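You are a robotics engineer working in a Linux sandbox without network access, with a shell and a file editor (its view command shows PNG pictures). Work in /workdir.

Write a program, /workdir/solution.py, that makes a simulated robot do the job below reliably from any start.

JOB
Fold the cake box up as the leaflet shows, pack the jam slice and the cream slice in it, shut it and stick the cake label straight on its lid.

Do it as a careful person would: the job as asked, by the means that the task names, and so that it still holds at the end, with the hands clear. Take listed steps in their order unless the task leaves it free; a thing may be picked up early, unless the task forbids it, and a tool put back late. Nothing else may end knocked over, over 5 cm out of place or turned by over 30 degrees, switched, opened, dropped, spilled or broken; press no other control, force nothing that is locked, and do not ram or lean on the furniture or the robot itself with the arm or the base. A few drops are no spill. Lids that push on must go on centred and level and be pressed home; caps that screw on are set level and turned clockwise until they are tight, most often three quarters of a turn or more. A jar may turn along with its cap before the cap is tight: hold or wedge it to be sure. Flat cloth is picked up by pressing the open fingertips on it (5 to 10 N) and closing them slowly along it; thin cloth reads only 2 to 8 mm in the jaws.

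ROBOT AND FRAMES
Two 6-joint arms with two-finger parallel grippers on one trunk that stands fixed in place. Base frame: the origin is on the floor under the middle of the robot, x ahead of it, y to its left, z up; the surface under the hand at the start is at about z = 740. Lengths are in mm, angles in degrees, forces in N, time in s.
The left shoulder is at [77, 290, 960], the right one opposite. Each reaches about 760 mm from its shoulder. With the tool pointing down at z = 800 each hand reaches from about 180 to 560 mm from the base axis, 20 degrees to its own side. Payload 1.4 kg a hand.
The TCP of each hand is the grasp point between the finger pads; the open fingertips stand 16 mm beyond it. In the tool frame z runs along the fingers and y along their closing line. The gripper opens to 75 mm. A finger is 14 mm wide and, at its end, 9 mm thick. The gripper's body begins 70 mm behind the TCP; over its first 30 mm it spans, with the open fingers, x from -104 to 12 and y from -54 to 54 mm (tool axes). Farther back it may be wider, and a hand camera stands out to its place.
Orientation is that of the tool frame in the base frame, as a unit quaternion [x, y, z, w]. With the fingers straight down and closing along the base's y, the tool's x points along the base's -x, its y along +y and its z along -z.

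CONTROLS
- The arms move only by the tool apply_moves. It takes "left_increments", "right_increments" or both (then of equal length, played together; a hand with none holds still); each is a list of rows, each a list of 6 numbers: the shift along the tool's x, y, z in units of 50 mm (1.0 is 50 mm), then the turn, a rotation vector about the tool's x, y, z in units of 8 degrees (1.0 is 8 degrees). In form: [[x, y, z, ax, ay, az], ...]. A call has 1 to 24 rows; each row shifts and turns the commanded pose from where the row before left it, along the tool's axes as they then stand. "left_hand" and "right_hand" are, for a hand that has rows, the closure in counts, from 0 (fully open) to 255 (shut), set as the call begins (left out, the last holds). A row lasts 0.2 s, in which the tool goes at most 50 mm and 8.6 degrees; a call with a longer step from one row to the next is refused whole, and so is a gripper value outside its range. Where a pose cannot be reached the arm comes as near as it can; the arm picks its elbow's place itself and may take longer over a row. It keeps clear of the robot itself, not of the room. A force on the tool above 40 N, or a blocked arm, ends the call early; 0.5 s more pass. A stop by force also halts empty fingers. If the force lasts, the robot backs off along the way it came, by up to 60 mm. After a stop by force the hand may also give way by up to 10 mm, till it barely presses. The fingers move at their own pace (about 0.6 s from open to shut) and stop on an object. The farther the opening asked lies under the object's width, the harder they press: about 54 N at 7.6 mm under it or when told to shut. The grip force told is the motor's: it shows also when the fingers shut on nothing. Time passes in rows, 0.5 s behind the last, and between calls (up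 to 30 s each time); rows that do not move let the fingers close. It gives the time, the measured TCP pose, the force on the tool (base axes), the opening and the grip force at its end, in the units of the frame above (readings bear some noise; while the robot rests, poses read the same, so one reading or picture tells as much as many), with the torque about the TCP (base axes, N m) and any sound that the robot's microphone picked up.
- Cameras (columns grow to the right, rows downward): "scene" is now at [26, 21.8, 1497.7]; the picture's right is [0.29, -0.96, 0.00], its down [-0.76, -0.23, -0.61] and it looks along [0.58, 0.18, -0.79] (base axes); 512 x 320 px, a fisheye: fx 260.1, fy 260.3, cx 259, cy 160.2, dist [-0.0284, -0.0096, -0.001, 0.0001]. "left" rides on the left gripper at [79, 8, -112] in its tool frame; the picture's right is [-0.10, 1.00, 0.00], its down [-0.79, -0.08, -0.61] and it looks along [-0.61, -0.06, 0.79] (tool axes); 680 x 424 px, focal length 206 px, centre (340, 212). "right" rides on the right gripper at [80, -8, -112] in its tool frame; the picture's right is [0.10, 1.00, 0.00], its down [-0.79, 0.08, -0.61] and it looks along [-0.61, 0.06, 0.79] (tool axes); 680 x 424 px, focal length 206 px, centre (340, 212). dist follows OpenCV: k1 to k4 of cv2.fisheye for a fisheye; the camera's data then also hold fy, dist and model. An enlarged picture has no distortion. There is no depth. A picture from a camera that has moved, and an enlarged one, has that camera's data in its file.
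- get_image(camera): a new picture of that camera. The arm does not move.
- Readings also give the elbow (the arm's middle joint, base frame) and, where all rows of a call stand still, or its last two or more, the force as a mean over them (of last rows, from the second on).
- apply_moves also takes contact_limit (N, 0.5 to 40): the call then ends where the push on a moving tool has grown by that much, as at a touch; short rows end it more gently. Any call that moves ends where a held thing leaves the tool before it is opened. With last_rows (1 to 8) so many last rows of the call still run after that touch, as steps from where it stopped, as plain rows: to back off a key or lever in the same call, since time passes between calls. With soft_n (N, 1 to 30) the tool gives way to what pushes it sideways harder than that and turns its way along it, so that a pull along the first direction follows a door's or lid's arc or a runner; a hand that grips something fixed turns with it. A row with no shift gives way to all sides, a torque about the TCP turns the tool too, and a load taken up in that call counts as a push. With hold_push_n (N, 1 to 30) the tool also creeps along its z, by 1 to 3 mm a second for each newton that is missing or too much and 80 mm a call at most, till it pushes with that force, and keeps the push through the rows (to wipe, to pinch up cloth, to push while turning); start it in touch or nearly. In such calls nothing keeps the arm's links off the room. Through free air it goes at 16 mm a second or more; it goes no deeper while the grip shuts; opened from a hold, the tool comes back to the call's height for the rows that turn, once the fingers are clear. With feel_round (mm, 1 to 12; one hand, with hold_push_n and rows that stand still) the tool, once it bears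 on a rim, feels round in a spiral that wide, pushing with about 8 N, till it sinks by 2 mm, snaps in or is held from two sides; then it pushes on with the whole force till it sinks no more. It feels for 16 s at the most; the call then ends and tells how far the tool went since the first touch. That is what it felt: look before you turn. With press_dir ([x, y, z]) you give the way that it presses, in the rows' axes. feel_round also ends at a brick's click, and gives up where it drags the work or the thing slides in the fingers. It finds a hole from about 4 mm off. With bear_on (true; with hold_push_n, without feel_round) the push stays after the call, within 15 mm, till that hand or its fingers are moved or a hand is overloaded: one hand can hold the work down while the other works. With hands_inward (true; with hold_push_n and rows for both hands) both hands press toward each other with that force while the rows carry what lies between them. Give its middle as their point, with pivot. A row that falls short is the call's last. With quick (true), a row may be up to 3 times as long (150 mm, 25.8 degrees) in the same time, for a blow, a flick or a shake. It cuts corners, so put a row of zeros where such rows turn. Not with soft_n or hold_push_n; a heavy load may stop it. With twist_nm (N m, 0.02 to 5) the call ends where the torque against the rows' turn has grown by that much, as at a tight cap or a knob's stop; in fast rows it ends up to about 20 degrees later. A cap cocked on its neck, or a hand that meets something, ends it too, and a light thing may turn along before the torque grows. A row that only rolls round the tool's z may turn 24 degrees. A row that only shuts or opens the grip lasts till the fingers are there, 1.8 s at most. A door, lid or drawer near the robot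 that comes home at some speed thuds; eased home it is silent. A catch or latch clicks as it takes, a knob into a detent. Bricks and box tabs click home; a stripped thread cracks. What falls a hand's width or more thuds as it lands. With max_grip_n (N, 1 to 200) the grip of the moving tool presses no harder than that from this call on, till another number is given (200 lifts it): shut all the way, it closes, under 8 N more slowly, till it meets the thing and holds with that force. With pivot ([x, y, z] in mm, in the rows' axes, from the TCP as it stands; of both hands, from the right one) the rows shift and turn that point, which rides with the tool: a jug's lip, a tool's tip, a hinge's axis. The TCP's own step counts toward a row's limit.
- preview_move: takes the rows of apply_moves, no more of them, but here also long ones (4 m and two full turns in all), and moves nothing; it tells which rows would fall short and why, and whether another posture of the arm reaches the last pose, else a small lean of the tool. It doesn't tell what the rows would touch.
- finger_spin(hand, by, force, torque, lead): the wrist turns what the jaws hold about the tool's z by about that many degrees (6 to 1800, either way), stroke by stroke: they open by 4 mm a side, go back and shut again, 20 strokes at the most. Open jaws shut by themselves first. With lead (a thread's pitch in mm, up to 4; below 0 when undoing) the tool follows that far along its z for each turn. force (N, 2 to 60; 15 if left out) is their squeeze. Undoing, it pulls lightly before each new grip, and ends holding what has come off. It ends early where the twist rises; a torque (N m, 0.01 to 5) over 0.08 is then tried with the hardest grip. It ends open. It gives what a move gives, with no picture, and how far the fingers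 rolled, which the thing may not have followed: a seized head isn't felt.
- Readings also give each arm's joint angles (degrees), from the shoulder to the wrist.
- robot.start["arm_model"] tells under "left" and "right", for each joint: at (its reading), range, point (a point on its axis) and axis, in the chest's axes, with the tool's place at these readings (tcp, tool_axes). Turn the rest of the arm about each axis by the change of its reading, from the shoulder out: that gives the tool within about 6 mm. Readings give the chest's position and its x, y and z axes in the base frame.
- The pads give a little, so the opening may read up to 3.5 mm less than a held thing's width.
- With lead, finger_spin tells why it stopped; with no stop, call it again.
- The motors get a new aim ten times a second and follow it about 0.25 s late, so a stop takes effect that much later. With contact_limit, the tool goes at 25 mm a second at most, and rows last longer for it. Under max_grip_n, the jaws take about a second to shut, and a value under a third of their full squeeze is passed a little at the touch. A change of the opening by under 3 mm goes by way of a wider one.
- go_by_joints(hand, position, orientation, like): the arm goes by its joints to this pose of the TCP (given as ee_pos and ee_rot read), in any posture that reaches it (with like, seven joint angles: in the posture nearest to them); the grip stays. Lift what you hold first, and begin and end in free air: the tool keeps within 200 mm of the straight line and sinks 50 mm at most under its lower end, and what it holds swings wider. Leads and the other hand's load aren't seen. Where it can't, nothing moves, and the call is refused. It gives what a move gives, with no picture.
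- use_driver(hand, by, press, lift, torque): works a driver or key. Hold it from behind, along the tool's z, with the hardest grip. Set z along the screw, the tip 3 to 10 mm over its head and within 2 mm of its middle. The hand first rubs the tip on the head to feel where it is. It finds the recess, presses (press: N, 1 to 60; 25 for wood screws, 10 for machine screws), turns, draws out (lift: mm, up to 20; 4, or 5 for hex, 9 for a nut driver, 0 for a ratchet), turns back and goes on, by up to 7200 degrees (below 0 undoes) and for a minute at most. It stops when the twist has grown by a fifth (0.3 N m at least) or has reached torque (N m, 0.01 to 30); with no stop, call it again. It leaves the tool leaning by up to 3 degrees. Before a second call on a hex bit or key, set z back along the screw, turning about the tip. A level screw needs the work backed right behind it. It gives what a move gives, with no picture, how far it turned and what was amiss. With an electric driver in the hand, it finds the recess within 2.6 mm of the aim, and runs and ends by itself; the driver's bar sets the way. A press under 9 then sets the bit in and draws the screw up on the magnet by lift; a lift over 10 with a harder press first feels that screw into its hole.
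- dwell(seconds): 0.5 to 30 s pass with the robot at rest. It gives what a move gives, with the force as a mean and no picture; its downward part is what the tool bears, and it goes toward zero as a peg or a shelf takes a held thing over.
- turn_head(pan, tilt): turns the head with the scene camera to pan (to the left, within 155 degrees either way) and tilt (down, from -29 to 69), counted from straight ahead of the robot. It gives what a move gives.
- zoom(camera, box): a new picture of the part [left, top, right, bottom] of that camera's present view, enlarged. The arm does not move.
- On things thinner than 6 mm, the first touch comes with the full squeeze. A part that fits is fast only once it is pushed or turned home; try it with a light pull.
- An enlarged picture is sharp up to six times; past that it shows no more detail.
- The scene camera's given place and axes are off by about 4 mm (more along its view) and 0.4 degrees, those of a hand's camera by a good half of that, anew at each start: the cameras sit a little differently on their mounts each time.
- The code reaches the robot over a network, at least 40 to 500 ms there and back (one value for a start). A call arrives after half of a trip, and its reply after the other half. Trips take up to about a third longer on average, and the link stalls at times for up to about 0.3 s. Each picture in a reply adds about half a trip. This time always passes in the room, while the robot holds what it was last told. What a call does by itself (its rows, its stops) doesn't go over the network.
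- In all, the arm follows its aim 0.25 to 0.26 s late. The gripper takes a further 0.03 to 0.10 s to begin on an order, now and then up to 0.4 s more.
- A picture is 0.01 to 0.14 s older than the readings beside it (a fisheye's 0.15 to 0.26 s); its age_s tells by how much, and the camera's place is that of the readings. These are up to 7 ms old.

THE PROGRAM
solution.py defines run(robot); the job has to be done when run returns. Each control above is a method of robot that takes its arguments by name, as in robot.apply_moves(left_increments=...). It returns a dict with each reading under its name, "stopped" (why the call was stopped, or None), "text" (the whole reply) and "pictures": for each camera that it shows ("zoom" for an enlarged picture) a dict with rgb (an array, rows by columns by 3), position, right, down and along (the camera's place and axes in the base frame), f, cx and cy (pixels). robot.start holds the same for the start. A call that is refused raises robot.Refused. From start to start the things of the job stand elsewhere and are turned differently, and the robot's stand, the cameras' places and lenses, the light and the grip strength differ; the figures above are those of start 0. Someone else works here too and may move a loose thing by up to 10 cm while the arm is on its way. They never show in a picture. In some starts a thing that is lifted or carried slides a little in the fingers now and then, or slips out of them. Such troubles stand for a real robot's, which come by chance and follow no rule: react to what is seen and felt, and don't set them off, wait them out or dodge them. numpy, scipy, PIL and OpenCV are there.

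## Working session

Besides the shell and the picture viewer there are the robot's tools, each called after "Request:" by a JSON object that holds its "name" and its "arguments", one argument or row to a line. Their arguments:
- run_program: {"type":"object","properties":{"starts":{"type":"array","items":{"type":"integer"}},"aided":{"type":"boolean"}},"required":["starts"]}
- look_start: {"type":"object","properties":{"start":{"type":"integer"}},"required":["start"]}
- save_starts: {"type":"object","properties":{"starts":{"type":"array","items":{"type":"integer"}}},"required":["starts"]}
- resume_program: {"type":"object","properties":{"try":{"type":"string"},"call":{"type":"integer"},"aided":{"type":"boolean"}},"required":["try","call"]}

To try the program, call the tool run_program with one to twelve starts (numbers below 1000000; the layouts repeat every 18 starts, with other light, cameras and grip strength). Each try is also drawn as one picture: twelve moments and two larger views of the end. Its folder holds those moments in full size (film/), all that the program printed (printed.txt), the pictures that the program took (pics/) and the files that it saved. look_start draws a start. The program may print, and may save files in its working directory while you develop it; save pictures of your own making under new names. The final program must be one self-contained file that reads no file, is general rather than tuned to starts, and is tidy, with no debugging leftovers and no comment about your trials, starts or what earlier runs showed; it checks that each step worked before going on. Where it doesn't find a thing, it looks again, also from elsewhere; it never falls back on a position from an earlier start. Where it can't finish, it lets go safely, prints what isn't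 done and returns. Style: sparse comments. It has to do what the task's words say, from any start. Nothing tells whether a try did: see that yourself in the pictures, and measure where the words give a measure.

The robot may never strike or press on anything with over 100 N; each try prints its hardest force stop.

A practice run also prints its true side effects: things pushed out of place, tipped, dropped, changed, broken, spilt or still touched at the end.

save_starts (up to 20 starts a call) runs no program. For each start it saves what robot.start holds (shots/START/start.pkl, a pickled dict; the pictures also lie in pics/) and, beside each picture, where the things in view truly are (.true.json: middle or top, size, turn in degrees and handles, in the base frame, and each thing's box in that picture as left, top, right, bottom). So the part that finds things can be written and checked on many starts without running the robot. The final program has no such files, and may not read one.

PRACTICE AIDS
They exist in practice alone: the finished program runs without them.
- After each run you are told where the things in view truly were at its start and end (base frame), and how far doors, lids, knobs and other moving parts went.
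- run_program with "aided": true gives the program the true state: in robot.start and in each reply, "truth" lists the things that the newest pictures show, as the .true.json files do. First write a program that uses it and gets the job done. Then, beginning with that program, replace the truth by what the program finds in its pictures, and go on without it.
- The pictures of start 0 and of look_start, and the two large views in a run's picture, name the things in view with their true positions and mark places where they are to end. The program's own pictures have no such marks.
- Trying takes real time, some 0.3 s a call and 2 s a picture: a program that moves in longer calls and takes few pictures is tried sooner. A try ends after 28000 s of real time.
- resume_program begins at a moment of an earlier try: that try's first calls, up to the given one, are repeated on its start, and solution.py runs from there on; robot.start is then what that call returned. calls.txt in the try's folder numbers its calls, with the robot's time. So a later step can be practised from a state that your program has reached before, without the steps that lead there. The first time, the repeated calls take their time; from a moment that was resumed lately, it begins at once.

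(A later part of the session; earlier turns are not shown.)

View /tmp/a.png

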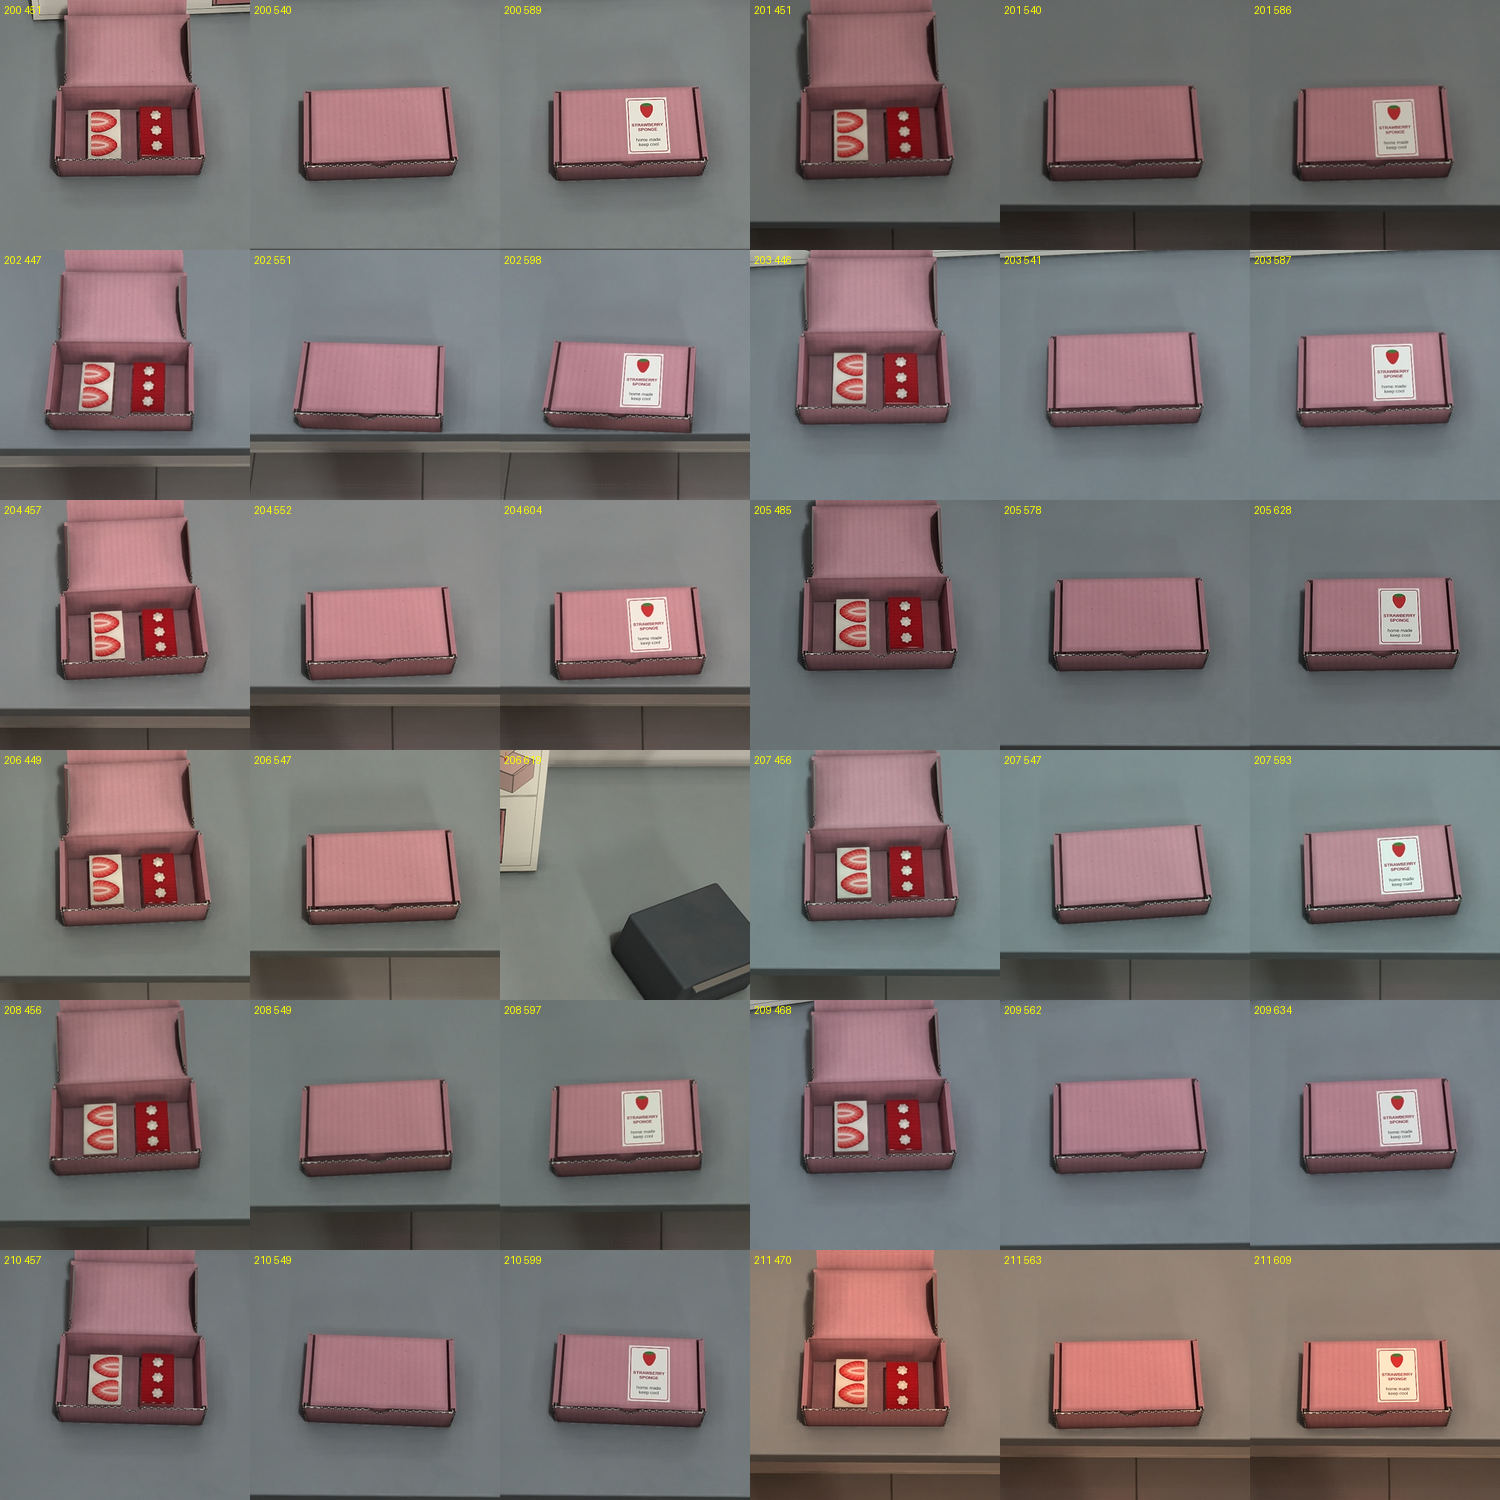

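```bash
cd /workdir; cmp solution.py dev/final_093.py && echo same; wc -l solution.py; ls
```

```text
same
1910 solution.py
__pycache__
b.sh
dev
lg.sh
mk.sh
mont.py
pics
res.sh
runs
shots
solution.py
start0
v.sh
x.sh
```

Request:
{"name": "run_program", "arguments": {
  "starts": [212,213,214,215,216,217,218,219,220,221,222,223],
  "aided": false
}}

```text
start 212: the program ran to its end; ended at 949 s after 558 calls; force stops 0; side effects: none; picture: runs/096_start212/film.png
truly, at the start (base frame, mm): cake box middle [442.0, 21.0, 741.0], turned -96.0 degrees; jam slice middle [642.0, 169.0, 753.0], turned 116.0 degrees; cake box inside top [446.0, 21.0, 742.0], turned -96.0 degrees; cream slice middle [507.0, 240.0, 755.0], turned -115.0 degrees; cake label middle [554.0, -288.0, 815.0], turned -89.0 degrees; cake box right front ear middle [362.0, -74.0, 741.0], turned to -0.0 degrees (shut 90.0, open 0.0); cake box right outer wall middle [431.0, -90.0, 741.0], turned to -0.0 degrees (shut 90.0, open 0.0); cake box right wall top middle [428.0, -118.0, 741.0], turned to -0.0 degrees (shut 90.0, open 0.0); cake box right inner wall middle [425.0, -146.0, 741.0], turned to -0.0 degrees (shut 90.0, open 0.0); cake box front wall middle [371.0, 29.0, 741.0], turned to -0.0 degrees (shut 90.0, open 0.0); cake box left front ear middle [383.0, 131.0, 741.0], turned to -0.0 degrees (shut 90.0, open 0.0); cake box right back ear middle [501.0, -88.0, 741.0], turned to 0.0 degrees (shut 90.0, open 0.0); cake box left outer wall middle [453.0, 133.0, 741.0], turned to -0.0 degrees (shut 90.0, open 0.0); cake box left wall top middle [456.0, 161.0, 741.0], turned to -0.0 degrees (shut 90.0, open 0.0); cake box left inner wall middle [459.0, 188.0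, 741.0], turned to -0.0 degrees (shut 90.0, open 0.0); cake box back wall middle [514.0, 14.0, 741.0], turned to 0.0 degrees (shut 90.0, open 0.0)
truly, at the end (base frame, mm): cake box middle [386.0, 62.0, 741.0], turned -90.0 degrees; jam slice middle [382.0, 28.0, 755.0], turned 179.0 degrees; cake box inside top [390.0, 62.0, 742.0], turned -90.0 degrees; cream slice middle [385.0, 91.0, 755.0], turned 0.0 degrees; cake label middle [386.0, 42.0, 792.0], turned -89.0 degrees; cake box left wall top middle [385.0, 146.0, 793.0], turned to 90.4 degrees (shut 90.0, open 0.0); cake box left front ear middle [357.0, 145.0, 767.0], turned to 89.3 degrees (shut 90.0, open 0.0); cake box left outer wall middle [385.0, 148.0, 767.0], turned to 89.4 degrees (shut 90.0, open 0.0); cake box left inner wall middle [385.0, 143.0, 768.0], turned to 88.8 degrees (shut 90.0, open 0.0); cake box left lid wing middle [388.0, 137.0, 772.0], turned to 96.6 degrees (shut 90.0, open 0.0); cake box lid middle [388.0, 62.0, 791.0], turned to 93.9 degrees (shut 90.0, open 0.0); cake box front wall middle [338.0, 62.0, 767.0], turned to 85.3 degrees (shut 90.0, open 0.0); cake box tuck flap middle [343.0, 62.0, 766.0], turned to 85.2 degrees (shut 90.0, open 0.0); cake box right wall top middle [386.0, -22.0, 793.0], turned to 89.8 degrees (shut 90.0, open 0.0); cake box back wall middle [432.0, 62.0, 767.0], turned to 88.7 degrees (shut 90.0, open 0.0); cake box right front ear middle [358.0, -22.0, 767.0], turned to 89.3 degrees (shut 90.0, open 0.0)
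truly, parts that move: cake box right front ear turns from 90 (shut) to 0 (open) degrees: -0 at the start, -45.3 to 172 on the way, 89.3 at the end; cake box right outer wall turns from 90 (shut) to 0 (open) degrees: -0 at the start, -0.2 to 92.2 on the way, 89.4 at the end; cake box right wall top turns from 90 (shut) to 0 (open) degrees: -0 at the start, -0 to 147.2 on the way, 89.8 at the end; cake box right inner wall turns from 90 (shut) to 0 (open) degrees: -0 at the start, -0.2 to 108.5 on the way, 89.4 at the end; cake box front wall turns from 90 (shut) to 0 (open) degrees: -0 at the start, -0 to 155.3 on the way, 85.3 at the end; cake box left front ear turns from 90 (shut) to 0 (open) degrees: -0 at the start, -45.3 to 172 on the way, 89.3 at the end; cake box right back ear turns from 90 (shut) to 0 (open) degrees: 0 at the start, -12.2 to 171.8 on the way, 89.4 at the end; cake box left outer wall turns from 90 (shut) to 0 (open) degrees: -0 at the start, -0.2 to 89.8 on the way, 89.4 at the end

start 213: the program ran to its end; ended at 1009 s after 504 calls; force stops 0; side effects: none; picture: runs/096_start213/film.png
truly, at the start (base frame, mm): cake box middle [453.0, -2.0, 741.0], turned -122.0 degrees; jam slice middle [392.0, 184.0, 753.0], turned -40.0 degrees; cake box inside top [457.0, -4.0, 742.0], turned -122.0 degrees; cream slice middle [605.0, 166.0, 755.0], turned -84.0 degrees; cake label middle [537.0, -475.0, 815.0], turned -76.0 degrees; cake box right inner wall middle [364.0, -144.0, 741.0], turned to -0.0 degrees (shut 90.0, open 0.0); cake box right wall top middle [379.0, -121.0, 741.0], turned to -0.0 degrees (shut 90.0, open 0.0); cake box right front ear middle [339.0, -52.0, 741.0], turned to -0.0 degrees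 (shut 90.0, open 0.0); cake box right outer wall middle [394.0, -97.0, 741.0], turned to -0.0 degrees (shut 90.0, open 0.0); cake box right back ear middle [458.0, -126.0, 741.0], turned to 0.0 degrees (shut 90.0, open 0.0); cake box front wall middle [393.0, 36.0, 741.0], turned to -0.0 degrees (shut 90.0, open 0.0); cake box left front ear middle [449.0, 123.0, 741.0], turned to -0.0 degrees (shut 90.0, open 0.0); cake box right lid wing middle [524.0, -160.0, 741.0], turned to 0.0 degrees (shut 90.0, open 0.0); cake box back wall middle [515.0, -40.0, 741.0], turned to 0.0 degrees (shut 90.0, open 0.0); cake box left outer wall middle [513.0, 93.0, 741.0], turned to -0.0 degrees (shut 90.0, open 0.0); cake box left wall top middle [528.0, 117.0, 741.0], turned to -0.0 degrees (shut 90.0, open 0.0)
truly, at the end (base frame, mm): cake box middle [379.0, -17.0, 741.0], turned -93.0 degrees; cream slice middle [382.0, 13.0, 755.0], turned -5.0 degrees; cake label middle [537.0, -475.0, 815.0], turned -76.0 degrees; cake box right wall top middle [375.0, -100.0, 793.0], turned to 90.0 degrees (shut 90.0, open 0.0); cake box right front ear middle [347.0, -99.0, 766.0], turned to 89.3 degrees (shut 90.0, open 0.0); cake box right outer wall middle [375.0, -103.0, 767.0], turned to 89.4 degrees (shut 90.0, open 0.0); cake box right inner wall middle [375.0, -98.0, 768.0], turned to 89.2 degrees (shut 90.0, open 0.0); cake box left wall top middle [384.0, 67.0, 793.0], turned to 91.0 degrees (shut 90.0, open 0.0); cake box left front ear middle [356.0, 68.0, 766.0], turned to 89.3 degrees (shut 90.0, open 0.0); cake box left outer wall middle [384.0, 69.0, 767.0], turned to 89.4 degrees (shut 90.0, open 0.0); cake box left inner wall middle [384.0, 64.0, 768.0], turned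 to 88.2 degrees (shut 90.0, open 0.0); cake box left lid wing middle [389.0, 58.0, 772.0], turned to 97.6 degrees (shut 90.0, open 0.0); cake box lid middle [385.0, -17.0, 791.0], turned to 97.9 degrees (shut 90.0, open 0.0); cake box front wall middle [332.0, -14.0, 767.0], turned to 86.2 degrees (shut 90.0, open 0.0); cake box tuck flap middle [338.0, -15.0, 766.0], turned to 80.8 degrees (shut 90.0, open 0.0); cake box back wall middle [428.0, -19.0, 767.0], turned to 84.7 degrees (shut 90.0, open 0.0)
truly, parts that move: cake box right inner wall turns from 90 (shut) to 0 (open) degrees: -0 at the start, -0 to 107.1 on the way, 89.2 at the end; cake box right wall top turns from 90 (shut) to 0 (open) degrees: -0 at the start, -0 to 147.3 on the way, 90 at the end; cake box right front ear turns from 90 (shut) to 0 (open) degrees: -0 at the start, -57.7 to 172 on the way, 89.3 at the end; cake box right outer wall turns from 90 (shut) to 0 (open) degrees: -0 at the start, -0.1 to 90.2 on the way, 89.4 at the end; cake box right back ear turns from 90 (shut) to 0 (open) degrees: 0 at the start, -10.9 to 172 on the way, 89.3 at the end; cake box front wall turns from 90 (shut) to 0 (open) degrees: -0 at the start, -0 to 158.6 on the way, 86.2 at the end; cake box left front ear turns from 90 (shut) to 0 (open) degrees: -0 at the start, -57.7 to 172 on the way, 89.3 at the end; cake box right lid wing turns from 90 (shut) to 0 (open) degrees: 0 at the start, 0 to 172 on the way, 100.6 at the end
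Not done: shutting the box, sticking the label on (the tuck flap has missed the box)

start 214: the program ran to its end; ended at 834 s after 532 calls; force stops 0; side effects: none; picture: runs/096_start214/film.png
truly, at the start (base frame, mm): cake box middle [403.0, 99.0, 741.0], turned -80.0 degrees; jam slice middle [377.0, 354.0, 753.0], turned 61.0 degrees; cake box inside top [407.0, 100.0, 742.0], turned -80.0 degrees; cream slice middle [541.0, 383.0, 753.0], turned 16.0 degrees; cake label middle [378.0, -337.0, 815.0], turned -83.0 degrees; cake box left front ear middle [316.0, 188.0, 741.0], turned to -0.0 degrees (shut 90.0, open 0.0); cake box left inner wall middle [373.0, 264.0, 741.0], turned to -0.0 degrees (shut 90.0, open 0.0); cake box left wall top middle [378.0, 237.0, 741.0], turned to -0.0 degrees (shut 90.0, open 0.0); cake box left outer wall middle [383.0, 209.0, 741.0], turned to -0.0 degrees (shut 90.0, open 0.0); cake box right front ear middle [353.0, -15.0, 741.0], turned to -0.0 degrees (shut 90.0, open 0.0); cake box left back ear middle [454.0, 213.0, 741.0], turned to 0.0 degrees (shut 90.0, open 0.0); cake box front wall middle [333.0, 86.0, 741.0], turned to 0.0 degrees (shut 90.0, open 0.0); cake box right outer wall middle [423.0, -11.0, 741.0], turned to -0.0 degrees (shut 90.0, open 0.0); cake box right wall top middle [428.0, -39.0, 741.0], turned to -0.0 degrees (shut 90.0, open 0.0); cake box right inner wall middle [433.0, -66.0, 741.0], turned to -0.0 degrees (shut 90.0, open 0.0); cake box back wall middle [474.0, 112.0, 741.0], turned to -0.0 degrees (shut 90.0, open 0.0)
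truly, at the end (base frame, mm): cake box middle [388.0, 4.0, 741.0], turned -87.0 degrees; cream slice middle [383.0, 33.0, 755.0], turned 6.0 degrees; cake label middle [391.0, -18.0, 792.0], turned -87.0 degrees; label feeder middle [426.0, -331.0, 777.0], turned -83.0 degrees; cake box left wall top middle [383.0, 88.0, 793.0], turned to 93.1 degrees (shut 90.0, open 0.0); cake box right wall top middle [392.0, -80.0, 793.0], turned to 90.1 degrees (shut 90.0, open 0.0); cake box left front ear middle [355.0, 86.0, 767.0], turned to 89.3 degrees (shut 90.0, open 0.0); cake box left outer wall middle [383.0, 90.0, 767.0], turned to 89.5 degrees (shut 90.0, open 0.0); cake box right front ear middle [364.0, -81.0, 767.0], turned to 89.3 degrees (shut 90.0, open 0.0); cake box left inner wall middle [384.0, 85.0, 767.0], turned to 86.1 degrees (shut 90.0, open 0.0); cake box left lid wing middle [386.0, 79.0, 772.0], turned to 98.5 degrees (shut 90.0, open 0.0); cake box right outer wall middle [393.0, -82.0, 767.0], turned to 89.4 degrees (shut 90.0, open 0.0); cake box right inner wall middle [392.0, -77.0, 768.0], turned to 89.1 degrees (shut 90.0, open 0.0); cake box right lid wing middle [394.0, -70.0, 772.0], turned to 99.3 degrees (shut 90.0, open 0.0); cake box lid middle [390.0, 4.0, 791.0], turned to 94.1 degrees (shut 90.0, open 0.0); cake box front wall middle [340.0, 2.0, 767.0], turned to 85.9 degrees (shut 90.0, open 0.0)
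truly, parts that move: cake box left front ear turns from 90 (shut) to 0 (open) degrees: -0 at the start, -45.6 to 172 on the way, 89.3 at the end; cake box left inner wall turns from 90 (shut) to 0 (open) degrees: -0 at the start, -0 to 108.5 on the way, 86.1 at the end; cake box left wall top turns from 90 (shut) to 0 (open) degrees: -0 at the start, -0 to 141.2 on the way, 93.1 at the end; cake box left outer wall turns from 90 (shut) to 0 (open) degrees: -0 at the start, -0.1 to 90.3 on the way, 89.5 at the end; cake box right front ear turns from 90 (shut) to 0 (open) degrees: -0 at the start, -45.6 to 172 on the way, 89.3 at the end; cake box left back ear turns from 90 (shut) to 0 (open) degrees: 0 at the start, -38.8 to 172 on the way, 89.4 at the end; cake box front wall turns from 90 (shut) to 0 (open) degrees: 0 at the start, 0 to 155.2 on the way, 85.9 at the end; cake box right outer wall turns from 90 (shut) to 0 (open) degrees: -0 at the start, -0.3 to 89.5 on the way, 89.4 at the end

start 215: the program ran to its end; ended at 909 s after 545 calls; force stops 0; side effects: none; picture: runs/096_start215/film.png
truly, at the start (base frame, mm): cake box middle [383.0, -158.0, 741.0], turned -83.0 degrees; jam slice middle [549.0, 160.0, 753.0], turned 99.0 degrees; cake box inside top [387.0, -158.0, 742.0], turned -83.0 degrees; cream slice middle [303.0, 168.0, 753.0], turned 44.0 degrees; cake label middle [427.0, -468.0, 815.0], turned -89.0 degrees; cake box right front ear middle [325.0, -269.0, 741.0], turned to -0.0 degrees (shut 90.0, open 0.0); cake box right wall top middle [400.0, -297.0, 741.0], turned to -0.0 degrees (shut 90.0, open 0.0); cake box right inner wall middle [403.0, -325.0, 741.0], turned to -0.0 degrees (shut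 90.0, open 0.0); cake box right outer wall middle [396.0, -269.0, 741.0], turned to -0.0 degrees (shut 90.0, open 0.0); cake box left inner wall middle [362.0, 9.0, 741.0], turned to -0.0 degrees (shut 90.0, open 0.0); cake box left wall top middle [366.0, -19.0, 741.0], turned to -0.0 degrees (shut 90.0, open 0.0); cake box left front ear middle [300.0, -64.0, 741.0], turned to -0.0 degrees (shut 90.0, open 0.0); cake box left outer wall middle [369.0, -47.0, 741.0], turned to -0.0 degrees (shut 90.0, open 0.0); cake box right back ear middle [465.0, -252.0, 741.0], turned to 0.0 degrees (shut 90.0, open 0.0); cake box front wall middle [311.0, -167.0, 741.0], turned to 0.0 degrees (shut 90.0, open 0.0); label feeder middle [475.0, -467.0, 777.0], turned -89.0 degrees
truly, at the end (base frame, mm): cake box middle [350.0, -30.0, 741.0], turned -90.0 degrees; cream slice middle [345.0, 1.0, 755.0], turned -180.0 degrees; cake label middle [349.0, -55.0, 792.0], turned -90.0 degrees; cake box right wall top middle [351.0, -114.0, 793.0], turned to 92.6 degrees (shut 90.0, open 0.0); cake box right outer wall middle [351.0, -116.0, 767.0], turned to 89.5 degrees (shut 90.0, open 0.0); cake box right inner wall middle [351.0, -111.0, 768.0], turned to 86.6 degrees (shut 90.0, open 0.0); cake box right lid wing middle [354.0, -105.0, 772.0], turned to 99.1 degrees (shut 90.0, open 0.0); cake box left wall top middle [350.0, 54.0, 793.0], turned to 96.4 degrees (shut 90.0, open 0.0); cake box left outer wall middle [350.0, 56.0, 767.0], turned to 89.5 degrees (shut 90.0, open 0.0); cake box left inner wall middle [350.0, 51.0, 767.0], turned to 82.8 degrees (shut 90.0, open 0.0); cake box left lid wing middle [352.0, 45.0, 772.0], turned to 98.7 degrees (shut 90.0, open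 0.0); label feeder middle [475.0, -467.0, 777.0], turned -89.0 degrees; cake box lid middle [353.0, -30.0, 791.0], turned to 94.4 degrees (shut 90.0, open 0.0); cake box front wall middle [304.0, -30.0, 767.0], turned to 88.7 degrees (shut 90.0, open 0.0); cake box tuck flap middle [307.0, -30.0, 766.0], turned to 84.7 degrees (shut 90.0, open 0.0); cake box back wall middle [397.0, -30.0, 767.0], turned to 88.2 degrees (shut 90.0, open 0.0)
truly, parts that move: cake box right front ear turns from 90 (shut) to 0 (open) degrees: -0 at the start, -47.4 to 172 on the way, 89.4 at the end; cake box right wall top turns from 90 (shut) to 0 (open) degrees: -0 at the start, -0 to 146.8 on the way, 92.6 at the end; cake box right inner wall turns from 90 (shut) to 0 (open) degrees: -0 at the start, -0 to 107.2 on the way, 86.6 at the end; cake box right outer wall turns from 90 (shut) to 0 (open) degrees: -0 at the start, -0.6 to 90.3 on the way, 89.5 at the end; cake box left inner wall turns from 90 (shut) to 0 (open) degrees: -0 at the start, -0 to 104 on the way, 82.8 at the end; cake box left wall top turns from 90 (shut) to 0 (open) degrees: -0 at the start, -0 to 144.5 on the way, 96.4 at the end; cake box left front ear turns from 90 (shut) to 0 (open) degrees: -0 at the start, -47.4 to 172 on the way, 89.4 at the end; cake box left outer wall turns from 90 (shut) to 0 (open) degrees: -0 at the start, -0.6 to 90.3 on the way, 89.5 at the end

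start 216: the program ran to its end; ended at 875 s after 542 calls; force stops 0; side effects: none; picture: runs/096_start216/film.png
truly, at the start (base frame, mm): cake box middle [426.0, -38.0, 741.0], turned -120.0 degrees; jam slice middle [343.0, 174.0, 753.0], turned -146.0 degrees; cake box inside top [430.0, -40.0, 742.0], turned -120.0 degrees; cream slice middle [386.0, 272.0, 753.0], turned -6.0 degrees; cake label middle [473.0, -425.0, 815.0], turned -106.0 degrees; cake box right front ear middle [314.0, -93.0, 741.0], turned to -0.0 degrees (shut 90.0, open 0.0); cake box right outer wall middle [371.0, -135.0, 741.0], turned to -0.0 degrees (shut 90.0, open 0.0); cake box right wall top middle [357.0, -160.0, 741.0], turned to -0.0 degrees (shut 90.0, open 0.0); cake box right inner wall middle [343.0, -184.0, 741.0], turned to -0.0 degrees (shut 90.0, open 0.0); cake box left front ear middle [416.0, 86.0, 741.0], turned to -0.0 degrees (shut 90.0, open 0.0); cake box front wall middle [364.0, -2.0, 741.0], turned to 0.0 degrees (shut 90.0, open 0.0); cake box right back ear middle [436.0, -162.0, 741.0], turned to 0.0 degrees (shut 90.0, open 0.0); cake box left outer wall middle [481.0, 60.0, 741.0], turned to -0.0 degrees (shut 90.0, open 0.0); cake box back wall middle [489.0, -73.0, 741.0], turned to -0.0 degrees (shut 90.0, open 0.0); cake box left wall top middle [495.0, 84.0, 741.0], turned to -0.0 degrees (shut 90.0, open 0.0); cake box left inner wall middle [509.0, 108.0, 741.0], turned to -0.0 degrees (shut 90.0, open 0.0)
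truly, at the end (base frame, mm): cake box middle [353.0, -22.0, 741.0], turned -90.0 degrees; cream slice middle [352.0, 8.0, 755.0], turned 2.0 degrees; cake label middle [350.0, -46.0, 792.0], turned -89.0 degrees; cake box right wall top middle [353.0, -106.0, 793.0], turned to 89.1 degrees (shut 90.0, open 0.0); cake box right front ear middle [325.0, -106.0, 766.0], turned to 89.3 degrees (shut 90.0, open 0.0); cake box right outer wall middle [353.0, -108.0, 767.0], turned to 89.4 degrees (shut 90.0, open 0.0); cake box right inner wall middle [353.0, -103.0, 768.0], turned to 90.1 degrees (shut 90.0, open 0.0); cake box right lid wing middle [357.0, -97.0, 772.0], turned to 98.5 degrees (shut 90.0, open 0.0); cake box left wall top middle [354.0, 62.0, 793.0], turned to 91.3 degrees (shut 90.0, open 0.0); cake box left front ear middle [326.0, 61.0, 766.0], turned to 89.3 degrees (shut 90.0, open 0.0); cake box left outer wall middle [354.0, 64.0, 767.0], turned to 89.4 degrees (shut 90.0, open 0.0); cake box left inner wall middle [354.0, 59.0, 768.0], turned to 87.9 degrees (shut 90.0, open 0.0); cake box left lid wing middle [358.0, 52.0, 772.0], turned to 99.3 degrees (shut 90.0, open 0.0); cake box lid middle [358.0, -22.0, 791.0], turned to 96.1 degrees (shut 90.0, open 0.0); label feeder middle [519.0, -438.0, 777.0], turned -106.0 degrees; cake box front wall middle [306.0, -22.0, 767.0], turned to 86.2 degrees (shut 90.0, open 0.0)
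truly, parts that move: cake box right front ear turns from 90 (shut) to 0 (open) degrees: -0 at the start, -48.9 to 172 on the way, 89.3 at the end; cake box right outer wall turns from 90 (shut) to 0 (open) degrees: -0 at the start, -0.8 to 90.2 on the way, 89.4 at the end; cake box right wall top turns from 90 (shut) to 0 (open) degrees: -0 at the start, -0 to 153.1 on the way, 89.1 at the end; cake box right inner wall turns from 90 (shut) to 0 (open) degrees: -0 at the start, -4 to 104.5 on the way, 90.1 at the end; cake box left front ear turns from 90 (shut) to 0 (open) degrees: -0 at the start, -48.9 to 172 on the way, 89.3 at the end; cake box front wall turns from 90 (shut) to 0 (open) degrees: 0 at the start, 0 to 156.4 on the way, 86.2 at the end; cake box right back ear turns from 90 (shut) to 0 (open) degrees: 0 at the start, -17 to 172 on the way, 89.3 at the end; cake box left outer wall turns from 90 (shut) to 0 (open) degrees: -0 at the start, -0.4 to 90.2 on the way, 89.4 at the end

start 217: the program ran to its end; ended at 993 s after 532 calls; force stops 0; side effects: none; picture: runs/096_start217/film.png
truly, at the start (base frame, mm): cake box middle [476.0, -134.0, 741.0], turned -90.0 degrees; jam slice middle [411.0, 244.0, 753.0], turned 110.0 degrees; cake box inside top [480.0, -134.0, 742.0], turned -90.0 degrees; cream slice middle [523.0, 289.0, 753.0], turned -120.0 degrees; cake label middle [497.0, -486.0, 815.0], turned -68.0 degrees; cake box right front ear middle [406.0, -237.0, 741.0], turned to -0.0 degrees (shut 90.0, open 0.0); cake box front wall middle [404.0, -134.0, 741.0], turned to 0.0 degrees (shut 90.0, open 0.0); cake box right outer wall middle [477.0, -246.0, 741.0], turned to -0.0 degrees (shut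 90.0, open 0.0); cake box right wall top middle [477.0, -274.0, 741.0], turned to -0.0 degrees (shut 90.0, open 0.0); cake box right inner wall middle [477.0, -302.0, 741.0], turned to -0.0 degrees (shut 90.0, open 0.0); cake box left front ear middle [405.0, -31.0, 741.0], turned to -0.0 degrees (shut 90.0, open 0.0); cake box right back ear middle [547.0, -236.0, 741.0], turned to 0.0 degrees (shut 90.0, open 0.0); cake box back wall middle [548.0, -133.0, 741.0], turned to -0.0 degrees (shut 90.0, open 0.0); cake box left outer wall middle [475.0, -22.0, 741.0], turned to -0.0 degrees (shut 90.0, open 0.0); cake box left wall top middle [475.0, 6.0, 741.0], turned to -0.0 degrees (shut 90.0, open 0.0); cake box left inner wall middle [474.0, 34.0, 741.0], turned to -0.0 degrees (shut 90.0, open 0.0)
truly, at the end (base frame, mm): cake box middle [381.0, -25.0, 741.0], turned -87.0 degrees; cream slice middle [376.0, 2.0, 755.0], turned 177.0 degrees; cake label middle [381.0, -47.0, 792.0], turned -88.0 degrees; cake box right wall top middle [384.0, -109.0, 793.0], turned to 90.3 degrees (shut 90.0, open 0.0); cake box right outer wall middle [385.0, -111.0, 767.0], turned to 89.5 degrees (shut 90.0, open 0.0); cake box right inner wall middle [384.0, -106.0, 768.0], turned to 88.9 degrees (shut 90.0, open 0.0); cake box right lid wing middle [386.0, -100.0, 772.0], turned to 99.6 degrees (shut 90.0, open 0.0); cake box left wall top middle [377.0, 58.0, 793.0], turned to 91.7 degrees (shut 90.0, open 0.0); cake box left outer wall middle [377.0, 61.0, 767.0], turned to 89.5 degrees (shut 90.0, open 0.0); cake box left inner wall middle [377.0, 55.0, 768.0], turned to 87.5 degrees (shut 90.0, open 0.0); cake box left lid wing middle [379.0, 49.0, 772.0], turned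 to 98.1 degrees (shut 90.0, open 0.0); cake box lid middle [382.0, -25.0, 791.0], turned to 93.1 degrees (shut 90.0, open 0.0); cake box front wall middle [334.0, -27.0, 767.0], turned to 88.3 degrees (shut 90.0, open 0.0); cake box tuck flap middle [337.0, -27.0, 766.0], turned to 86.2 degrees (shut 90.0, open 0.0); cake box back wall middle [427.0, -23.0, 767.0], turned to 89.5 degrees (shut 90.0, open 0.0); label feeder middle [541.0, -467.0, 777.0], turned -68.0 degrees
truly, parts that move: cake box right front ear turns from 90 (shut) to 0 (open) degrees: -0 at the start, -38.8 to 172 on the way, 89.4 at the end; cake box front wall turns from 90 (shut) to 0 (open) degrees: 0 at the start, 0 to 153.4 on the way, 88.3 at the end; cake box right outer wall turns from 90 (shut) to 0 (open) degrees: -0 at the start, -0.3 to 90.2 on the way, 89.5 at the end; cake box right wall top turns from 90 (shut) to 0 (open) degrees: -0 at the start, -0 to 148.1 on the way, 90.3 at the end; cake box right inner wall turns from 90 (shut) to 0 (open) degrees: -0 at the start, -0.2 to 107 on the way, 88.9 at the end; cake box left front ear turns from 90 (shut) to 0 (open) degrees: -0 at the start, -38.8 to 172 on the way, 89.4 at the end; cake box right back ear turns from 90 (shut) to 0 (open) degrees: 0 at the start, -32.2 to 172 on the way, 89.4 at the end; cake box back wall turns from 90 (shut) to 0 (open) degrees: -0 at the start, -0.2 to 155.5 on the way, 89.5 at the end

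start 218: the program ran to its end; ended at 803 s after 559 calls; force stops 0; side effects: none; picture: runs/096_start218/film.png
truly, at the start (base frame, mm): cake box middle [313.0, -47.0, 741.0], turned -83.0 degrees; jam slice middle [420.0, 278.0, 753.0], turned -59.0 degrees; cake box inside top [317.0, -47.0, 742.0], turned -83.0 degrees; cream slice middle [436.0, 150.0, 753.0], turned 60.0 degrees; cake label middle [436.0, -386.0, 815.0], turned -119.0 degrees; cake box right front ear middle [256.0, -158.0, 741.0], turned to -0.0 degrees (shut 90.0, open 0.0); cake box right outer wall middle [327.0, -158.0, 741.0], turned to -0.0 degrees (shut 90.0, open 0.0); cake box right wall top middle [330.0, -186.0, 741.0], turned to -0.0 degrees (shut 90.0, open 0.0); cake box right inner wall middle [333.0, -214.0, 741.0], turned to -0.0 degrees (shut 90.0, open 0.0); cake box left front ear middle [231.0, 47.0, 741.0], turned to -0.0 degrees (shut 90.0, open 0.0); cake box left outer wall middle [300.0, 64.0, 741.0], turned to -0.0 degrees (shut 90.0, open 0.0); cake box left wall top middle [297.0, 92.0, 741.0], turned to -0.0 degrees (shut 90.0, open 0.0); cake box right back ear middle [395.0, -141.0, 741.0], turned to 0.0 degrees (shut 90.0, open 0.0); cake box left inner wall middle [293.0, 120.0, 741.0], turned to -0.0 degrees (shut 90.0, open 0.0); cake box front wall middle [242.0, -56.0, 741.0], turned to 0.0 degrees (shut 90.0, open 0.0); cake box left back ear middle [371.0, 64.0, 741.0], turned to 0.0 degrees (shut 90.0, open 0.0)
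truly, at the end (base frame, mm): cake box middle [351.0, -20.0, 741.0], turned -86.0 degrees; cream slice middle [348.0, 10.0, 755.0], turned -175.0 degrees; cake label middle [352.0, -44.0, 792.0], turned -87.0 degrees; cake box right wall top middle [356.0, -104.0, 793.0], turned to 89.0 degrees (shut 90.0, open 0.0); cake box right front ear middle [329.0, -106.0, 766.0], turned to 89.3 degrees (shut 90.0, open 0.0); cake box right outer wall middle [356.0, -106.0, 767.0], turned to 89.5 degrees (shut 90.0, open 0.0); cake box right inner wall middle [356.0, -101.0, 768.0], turned to 90.2 degrees (shut 90.0, open 0.0); cake box right lid wing middle [357.0, -95.0, 772.0], turned to 99.7 degrees (shut 90.0, open 0.0); cake box left wall top middle [346.0, 63.0, 793.0], turned to 91.4 degrees (shut 90.0, open 0.0); label feeder middle [478.0, -409.0, 777.0], turned -119.0 degrees; cake box left outer wall middle [345.0, 65.0, 767.0], turned to 89.5 degrees (shut 90.0, open 0.0); cake box left front ear middle [318.0, 61.0, 766.0], turned to 89.3 degrees (shut 90.0, open 0.0); cake box left inner wall middle [346.0, 60.0, 768.0], turned to 87.8 degrees (shut 90.0, open 0.0); cake box left lid wing middle [347.0, 55.0, 772.0], turned to 95.2 degrees (shut 90.0, open 0.0); cake box left back ear middle [372.0, 65.0, 765.0], turned to 89.4 degrees (shut 90.0, open 0.0); cake box lid middle [352.0, -20.0, 791.0], turned to 92.8 degrees (shut 90.0, open 0.0)
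truly, parts that move: cake box right front ear turns from 90 (shut) to 0 (open) degrees: -0 at the start, -51.3 to 172 on the way, 89.3 at the end; cake box right outer wall turns from 90 (shut) to 0 (open) degrees: -0 at the start, -0.1 to 90.2 on the way, 89.5 at the end; cake box right wall top turns from 90 (shut) to 0 (open) degrees: -0 at the start, -0 to 145.4 on the way, 89 at the end; cake box right inner wall turns from 90 (shut) to 0 (open) degrees: -0 at the start, -0 to 107.6 on the way, 90.2 at the end; cake box left front ear turns from 90 (shut) to 0 (open) degrees: -0 at the start, -51.3 to 172 on the way, 89.3 at the end; cake box left outer wall turns from 90 (shut) to 0 (open) degrees: -0 at the start, -0.1 to 90.1 on the way, 89.5 at the end; cake box left wall top turns from 90 (shut) to 0 (open) degrees: -0 at the start, -0 to 147.8 on the way, 91.4 at the end; cake box right back ear turns from 90 (shut) to 0 (open) degrees: 0 at the start, -20 to 172 on the way, 89.4 at the end

start 219: the program ran to its end; ended at 829 s after 543 calls; force stops 0; side effects: none; picture: runs/096_start219/film.png
truly, at the start (base frame, mm): cake box middle [407.0, -41.0, 741.0], turned -89.0 degrees; jam slice middle [354.0, 199.0, 753.0], turned -63.0 degrees; cake box inside top [411.0, -41.0, 742.0], turned -89.0 degrees; cream slice middle [621.0, 228.0, 753.0], turned -139.0 degrees; cake label middle [468.0, -371.0, 815.0], turned -108.0 degrees; cake box right front ear middle [339.0, -145.0, 741.0], turned to -0.0 degrees (shut 90.0, open 0.0); cake box front wall middle [335.0, -42.0, 741.0], turned to 0.0 degrees (shut 90.0, open 0.0); cake box right outer wall middle [409.0, -153.0, 741.0], turned to -0.0 degrees (shut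 90.0, open 0.0); cake box right wall top middle [409.0, -181.0, 741.0], turned to -0.0 degrees (shut 90.0, open 0.0); cake box right inner wall middle [410.0, -209.0, 741.0], turned to -0.0 degrees (shut 90.0, open 0.0); cake box left front ear middle [335.0, 61.0, 741.0], turned to -0.0 degrees (shut 90.0, open 0.0); cake box left inner wall middle [404.0, 127.0, 741.0], turned to -0.0 degrees (shut 90.0, open 0.0); cake box left wall top middle [405.0, 99.0, 741.0], turned to -0.0 degrees (shut 90.0, open 0.0); cake box right back ear middle [479.0, -143.0, 741.0], turned to 0.0 degrees (shut 90.0, open 0.0); cake box left outer wall middle [405.0, 71.0, 741.0], turned to -0.0 degrees (shut 90.0, open 0.0); cake box back wall middle [479.0, -40.0, 741.0], turned to -0.0 degrees (shut 90.0, open 0.0)
truly, at the end (base frame, mm): cake box middle [354.0, -22.0, 741.0], turned -91.0 degrees; cream slice middle [352.0, 8.0, 755.0], turned -179.0 degrees; cake label middle [355.0, -46.0, 792.0], turned -90.0 degrees; cake box right wall top middle [353.0, -106.0, 793.0], turned to 95.3 degrees (shut 90.0, open 0.0); cake box right front ear middle [325.0, -106.0, 766.0], turned to 89.4 degrees (shut 90.0, open 0.0); cake box right outer wall middle [353.0, -108.0, 767.0], turned to 89.5 degrees (shut 90.0, open 0.0); cake box right inner wall middle [353.0, -103.0, 767.0], turned to 83.8 degrees (shut 90.0, open 0.0); cake box right lid wing middle [354.0, -97.0, 772.0], turned to 100.1 degrees (shut 90.0, open 0.0); cake box left wall top middle [354.0, 61.0, 793.0], turned to 91.6 degrees (shut 90.0, open 0.0); cake box left front ear middle [327.0, 61.0, 766.0], turned to 89.3 degrees (shut 90.0, open 0.0); label feeder middle [513.0, -386.0, 777.0], turned -108.0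 degrees; cake box left outer wall middle [354.0, 64.0, 767.0], turned to 89.5 degrees (shut 90.0, open 0.0); cake box left inner wall middle [354.0, 59.0, 768.0], turned to 87.6 degrees (shut 90.0, open 0.0); cake box left lid wing middle [355.0, 54.0, 772.0], turned to 93.9 degrees (shut 90.0, open 0.0); cake box lid middle [355.0, -22.0, 791.0], turned to 92.6 degrees (shut 90.0, open 0.0); cake box front wall middle [306.0, -22.0, 767.0], turned to 86.9 degrees (shut 90.0, open 0.0)
truly, parts that move: cake box right front ear turns from 90 (shut) to 0 (open) degrees: -0 at the start, -60 to 172 on the way, 89.4 at the end; cake box front wall turns from 90 (shut) to 0 (open) degrees: 0 at the start, 0 to 159.5 on the way, 86.9 at the end; cake box right outer wall turns from 90 (shut) to 0 (open) degrees: -0 at the start, -0 to 90.3 on the way, 89.5 at the end; cake box right wall top turns from 90 (shut) to 0 (open) degrees: -0 at the start, -0 to 143.6 on the way, 95.3 at the end; cake box right inner wall turns from 90 (shut) to 0 (open) degrees: -0 at the start, -0 to 108.1 on the way, 83.8 at the end; cake box left front ear turns from 90 (shut) to 0 (open) degrees: -0 at the start, -60 to 172 on the way, 89.3 at the end; cake box left inner wall turns from 90 (shut) to 0 (open) degrees: -0 at the start, -0 to 104.4 on the way, 87.6 at the end; cake box left wall top turns from 90 (shut) to 0 (open) degrees: -0 at the start, -0 to 146.1 on the way, 91.6 at the end

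start 220: the program ran to its end; ended at 761 s after 496 calls; force stops 0; side effects: none; picture: runs/096_start220/film.png
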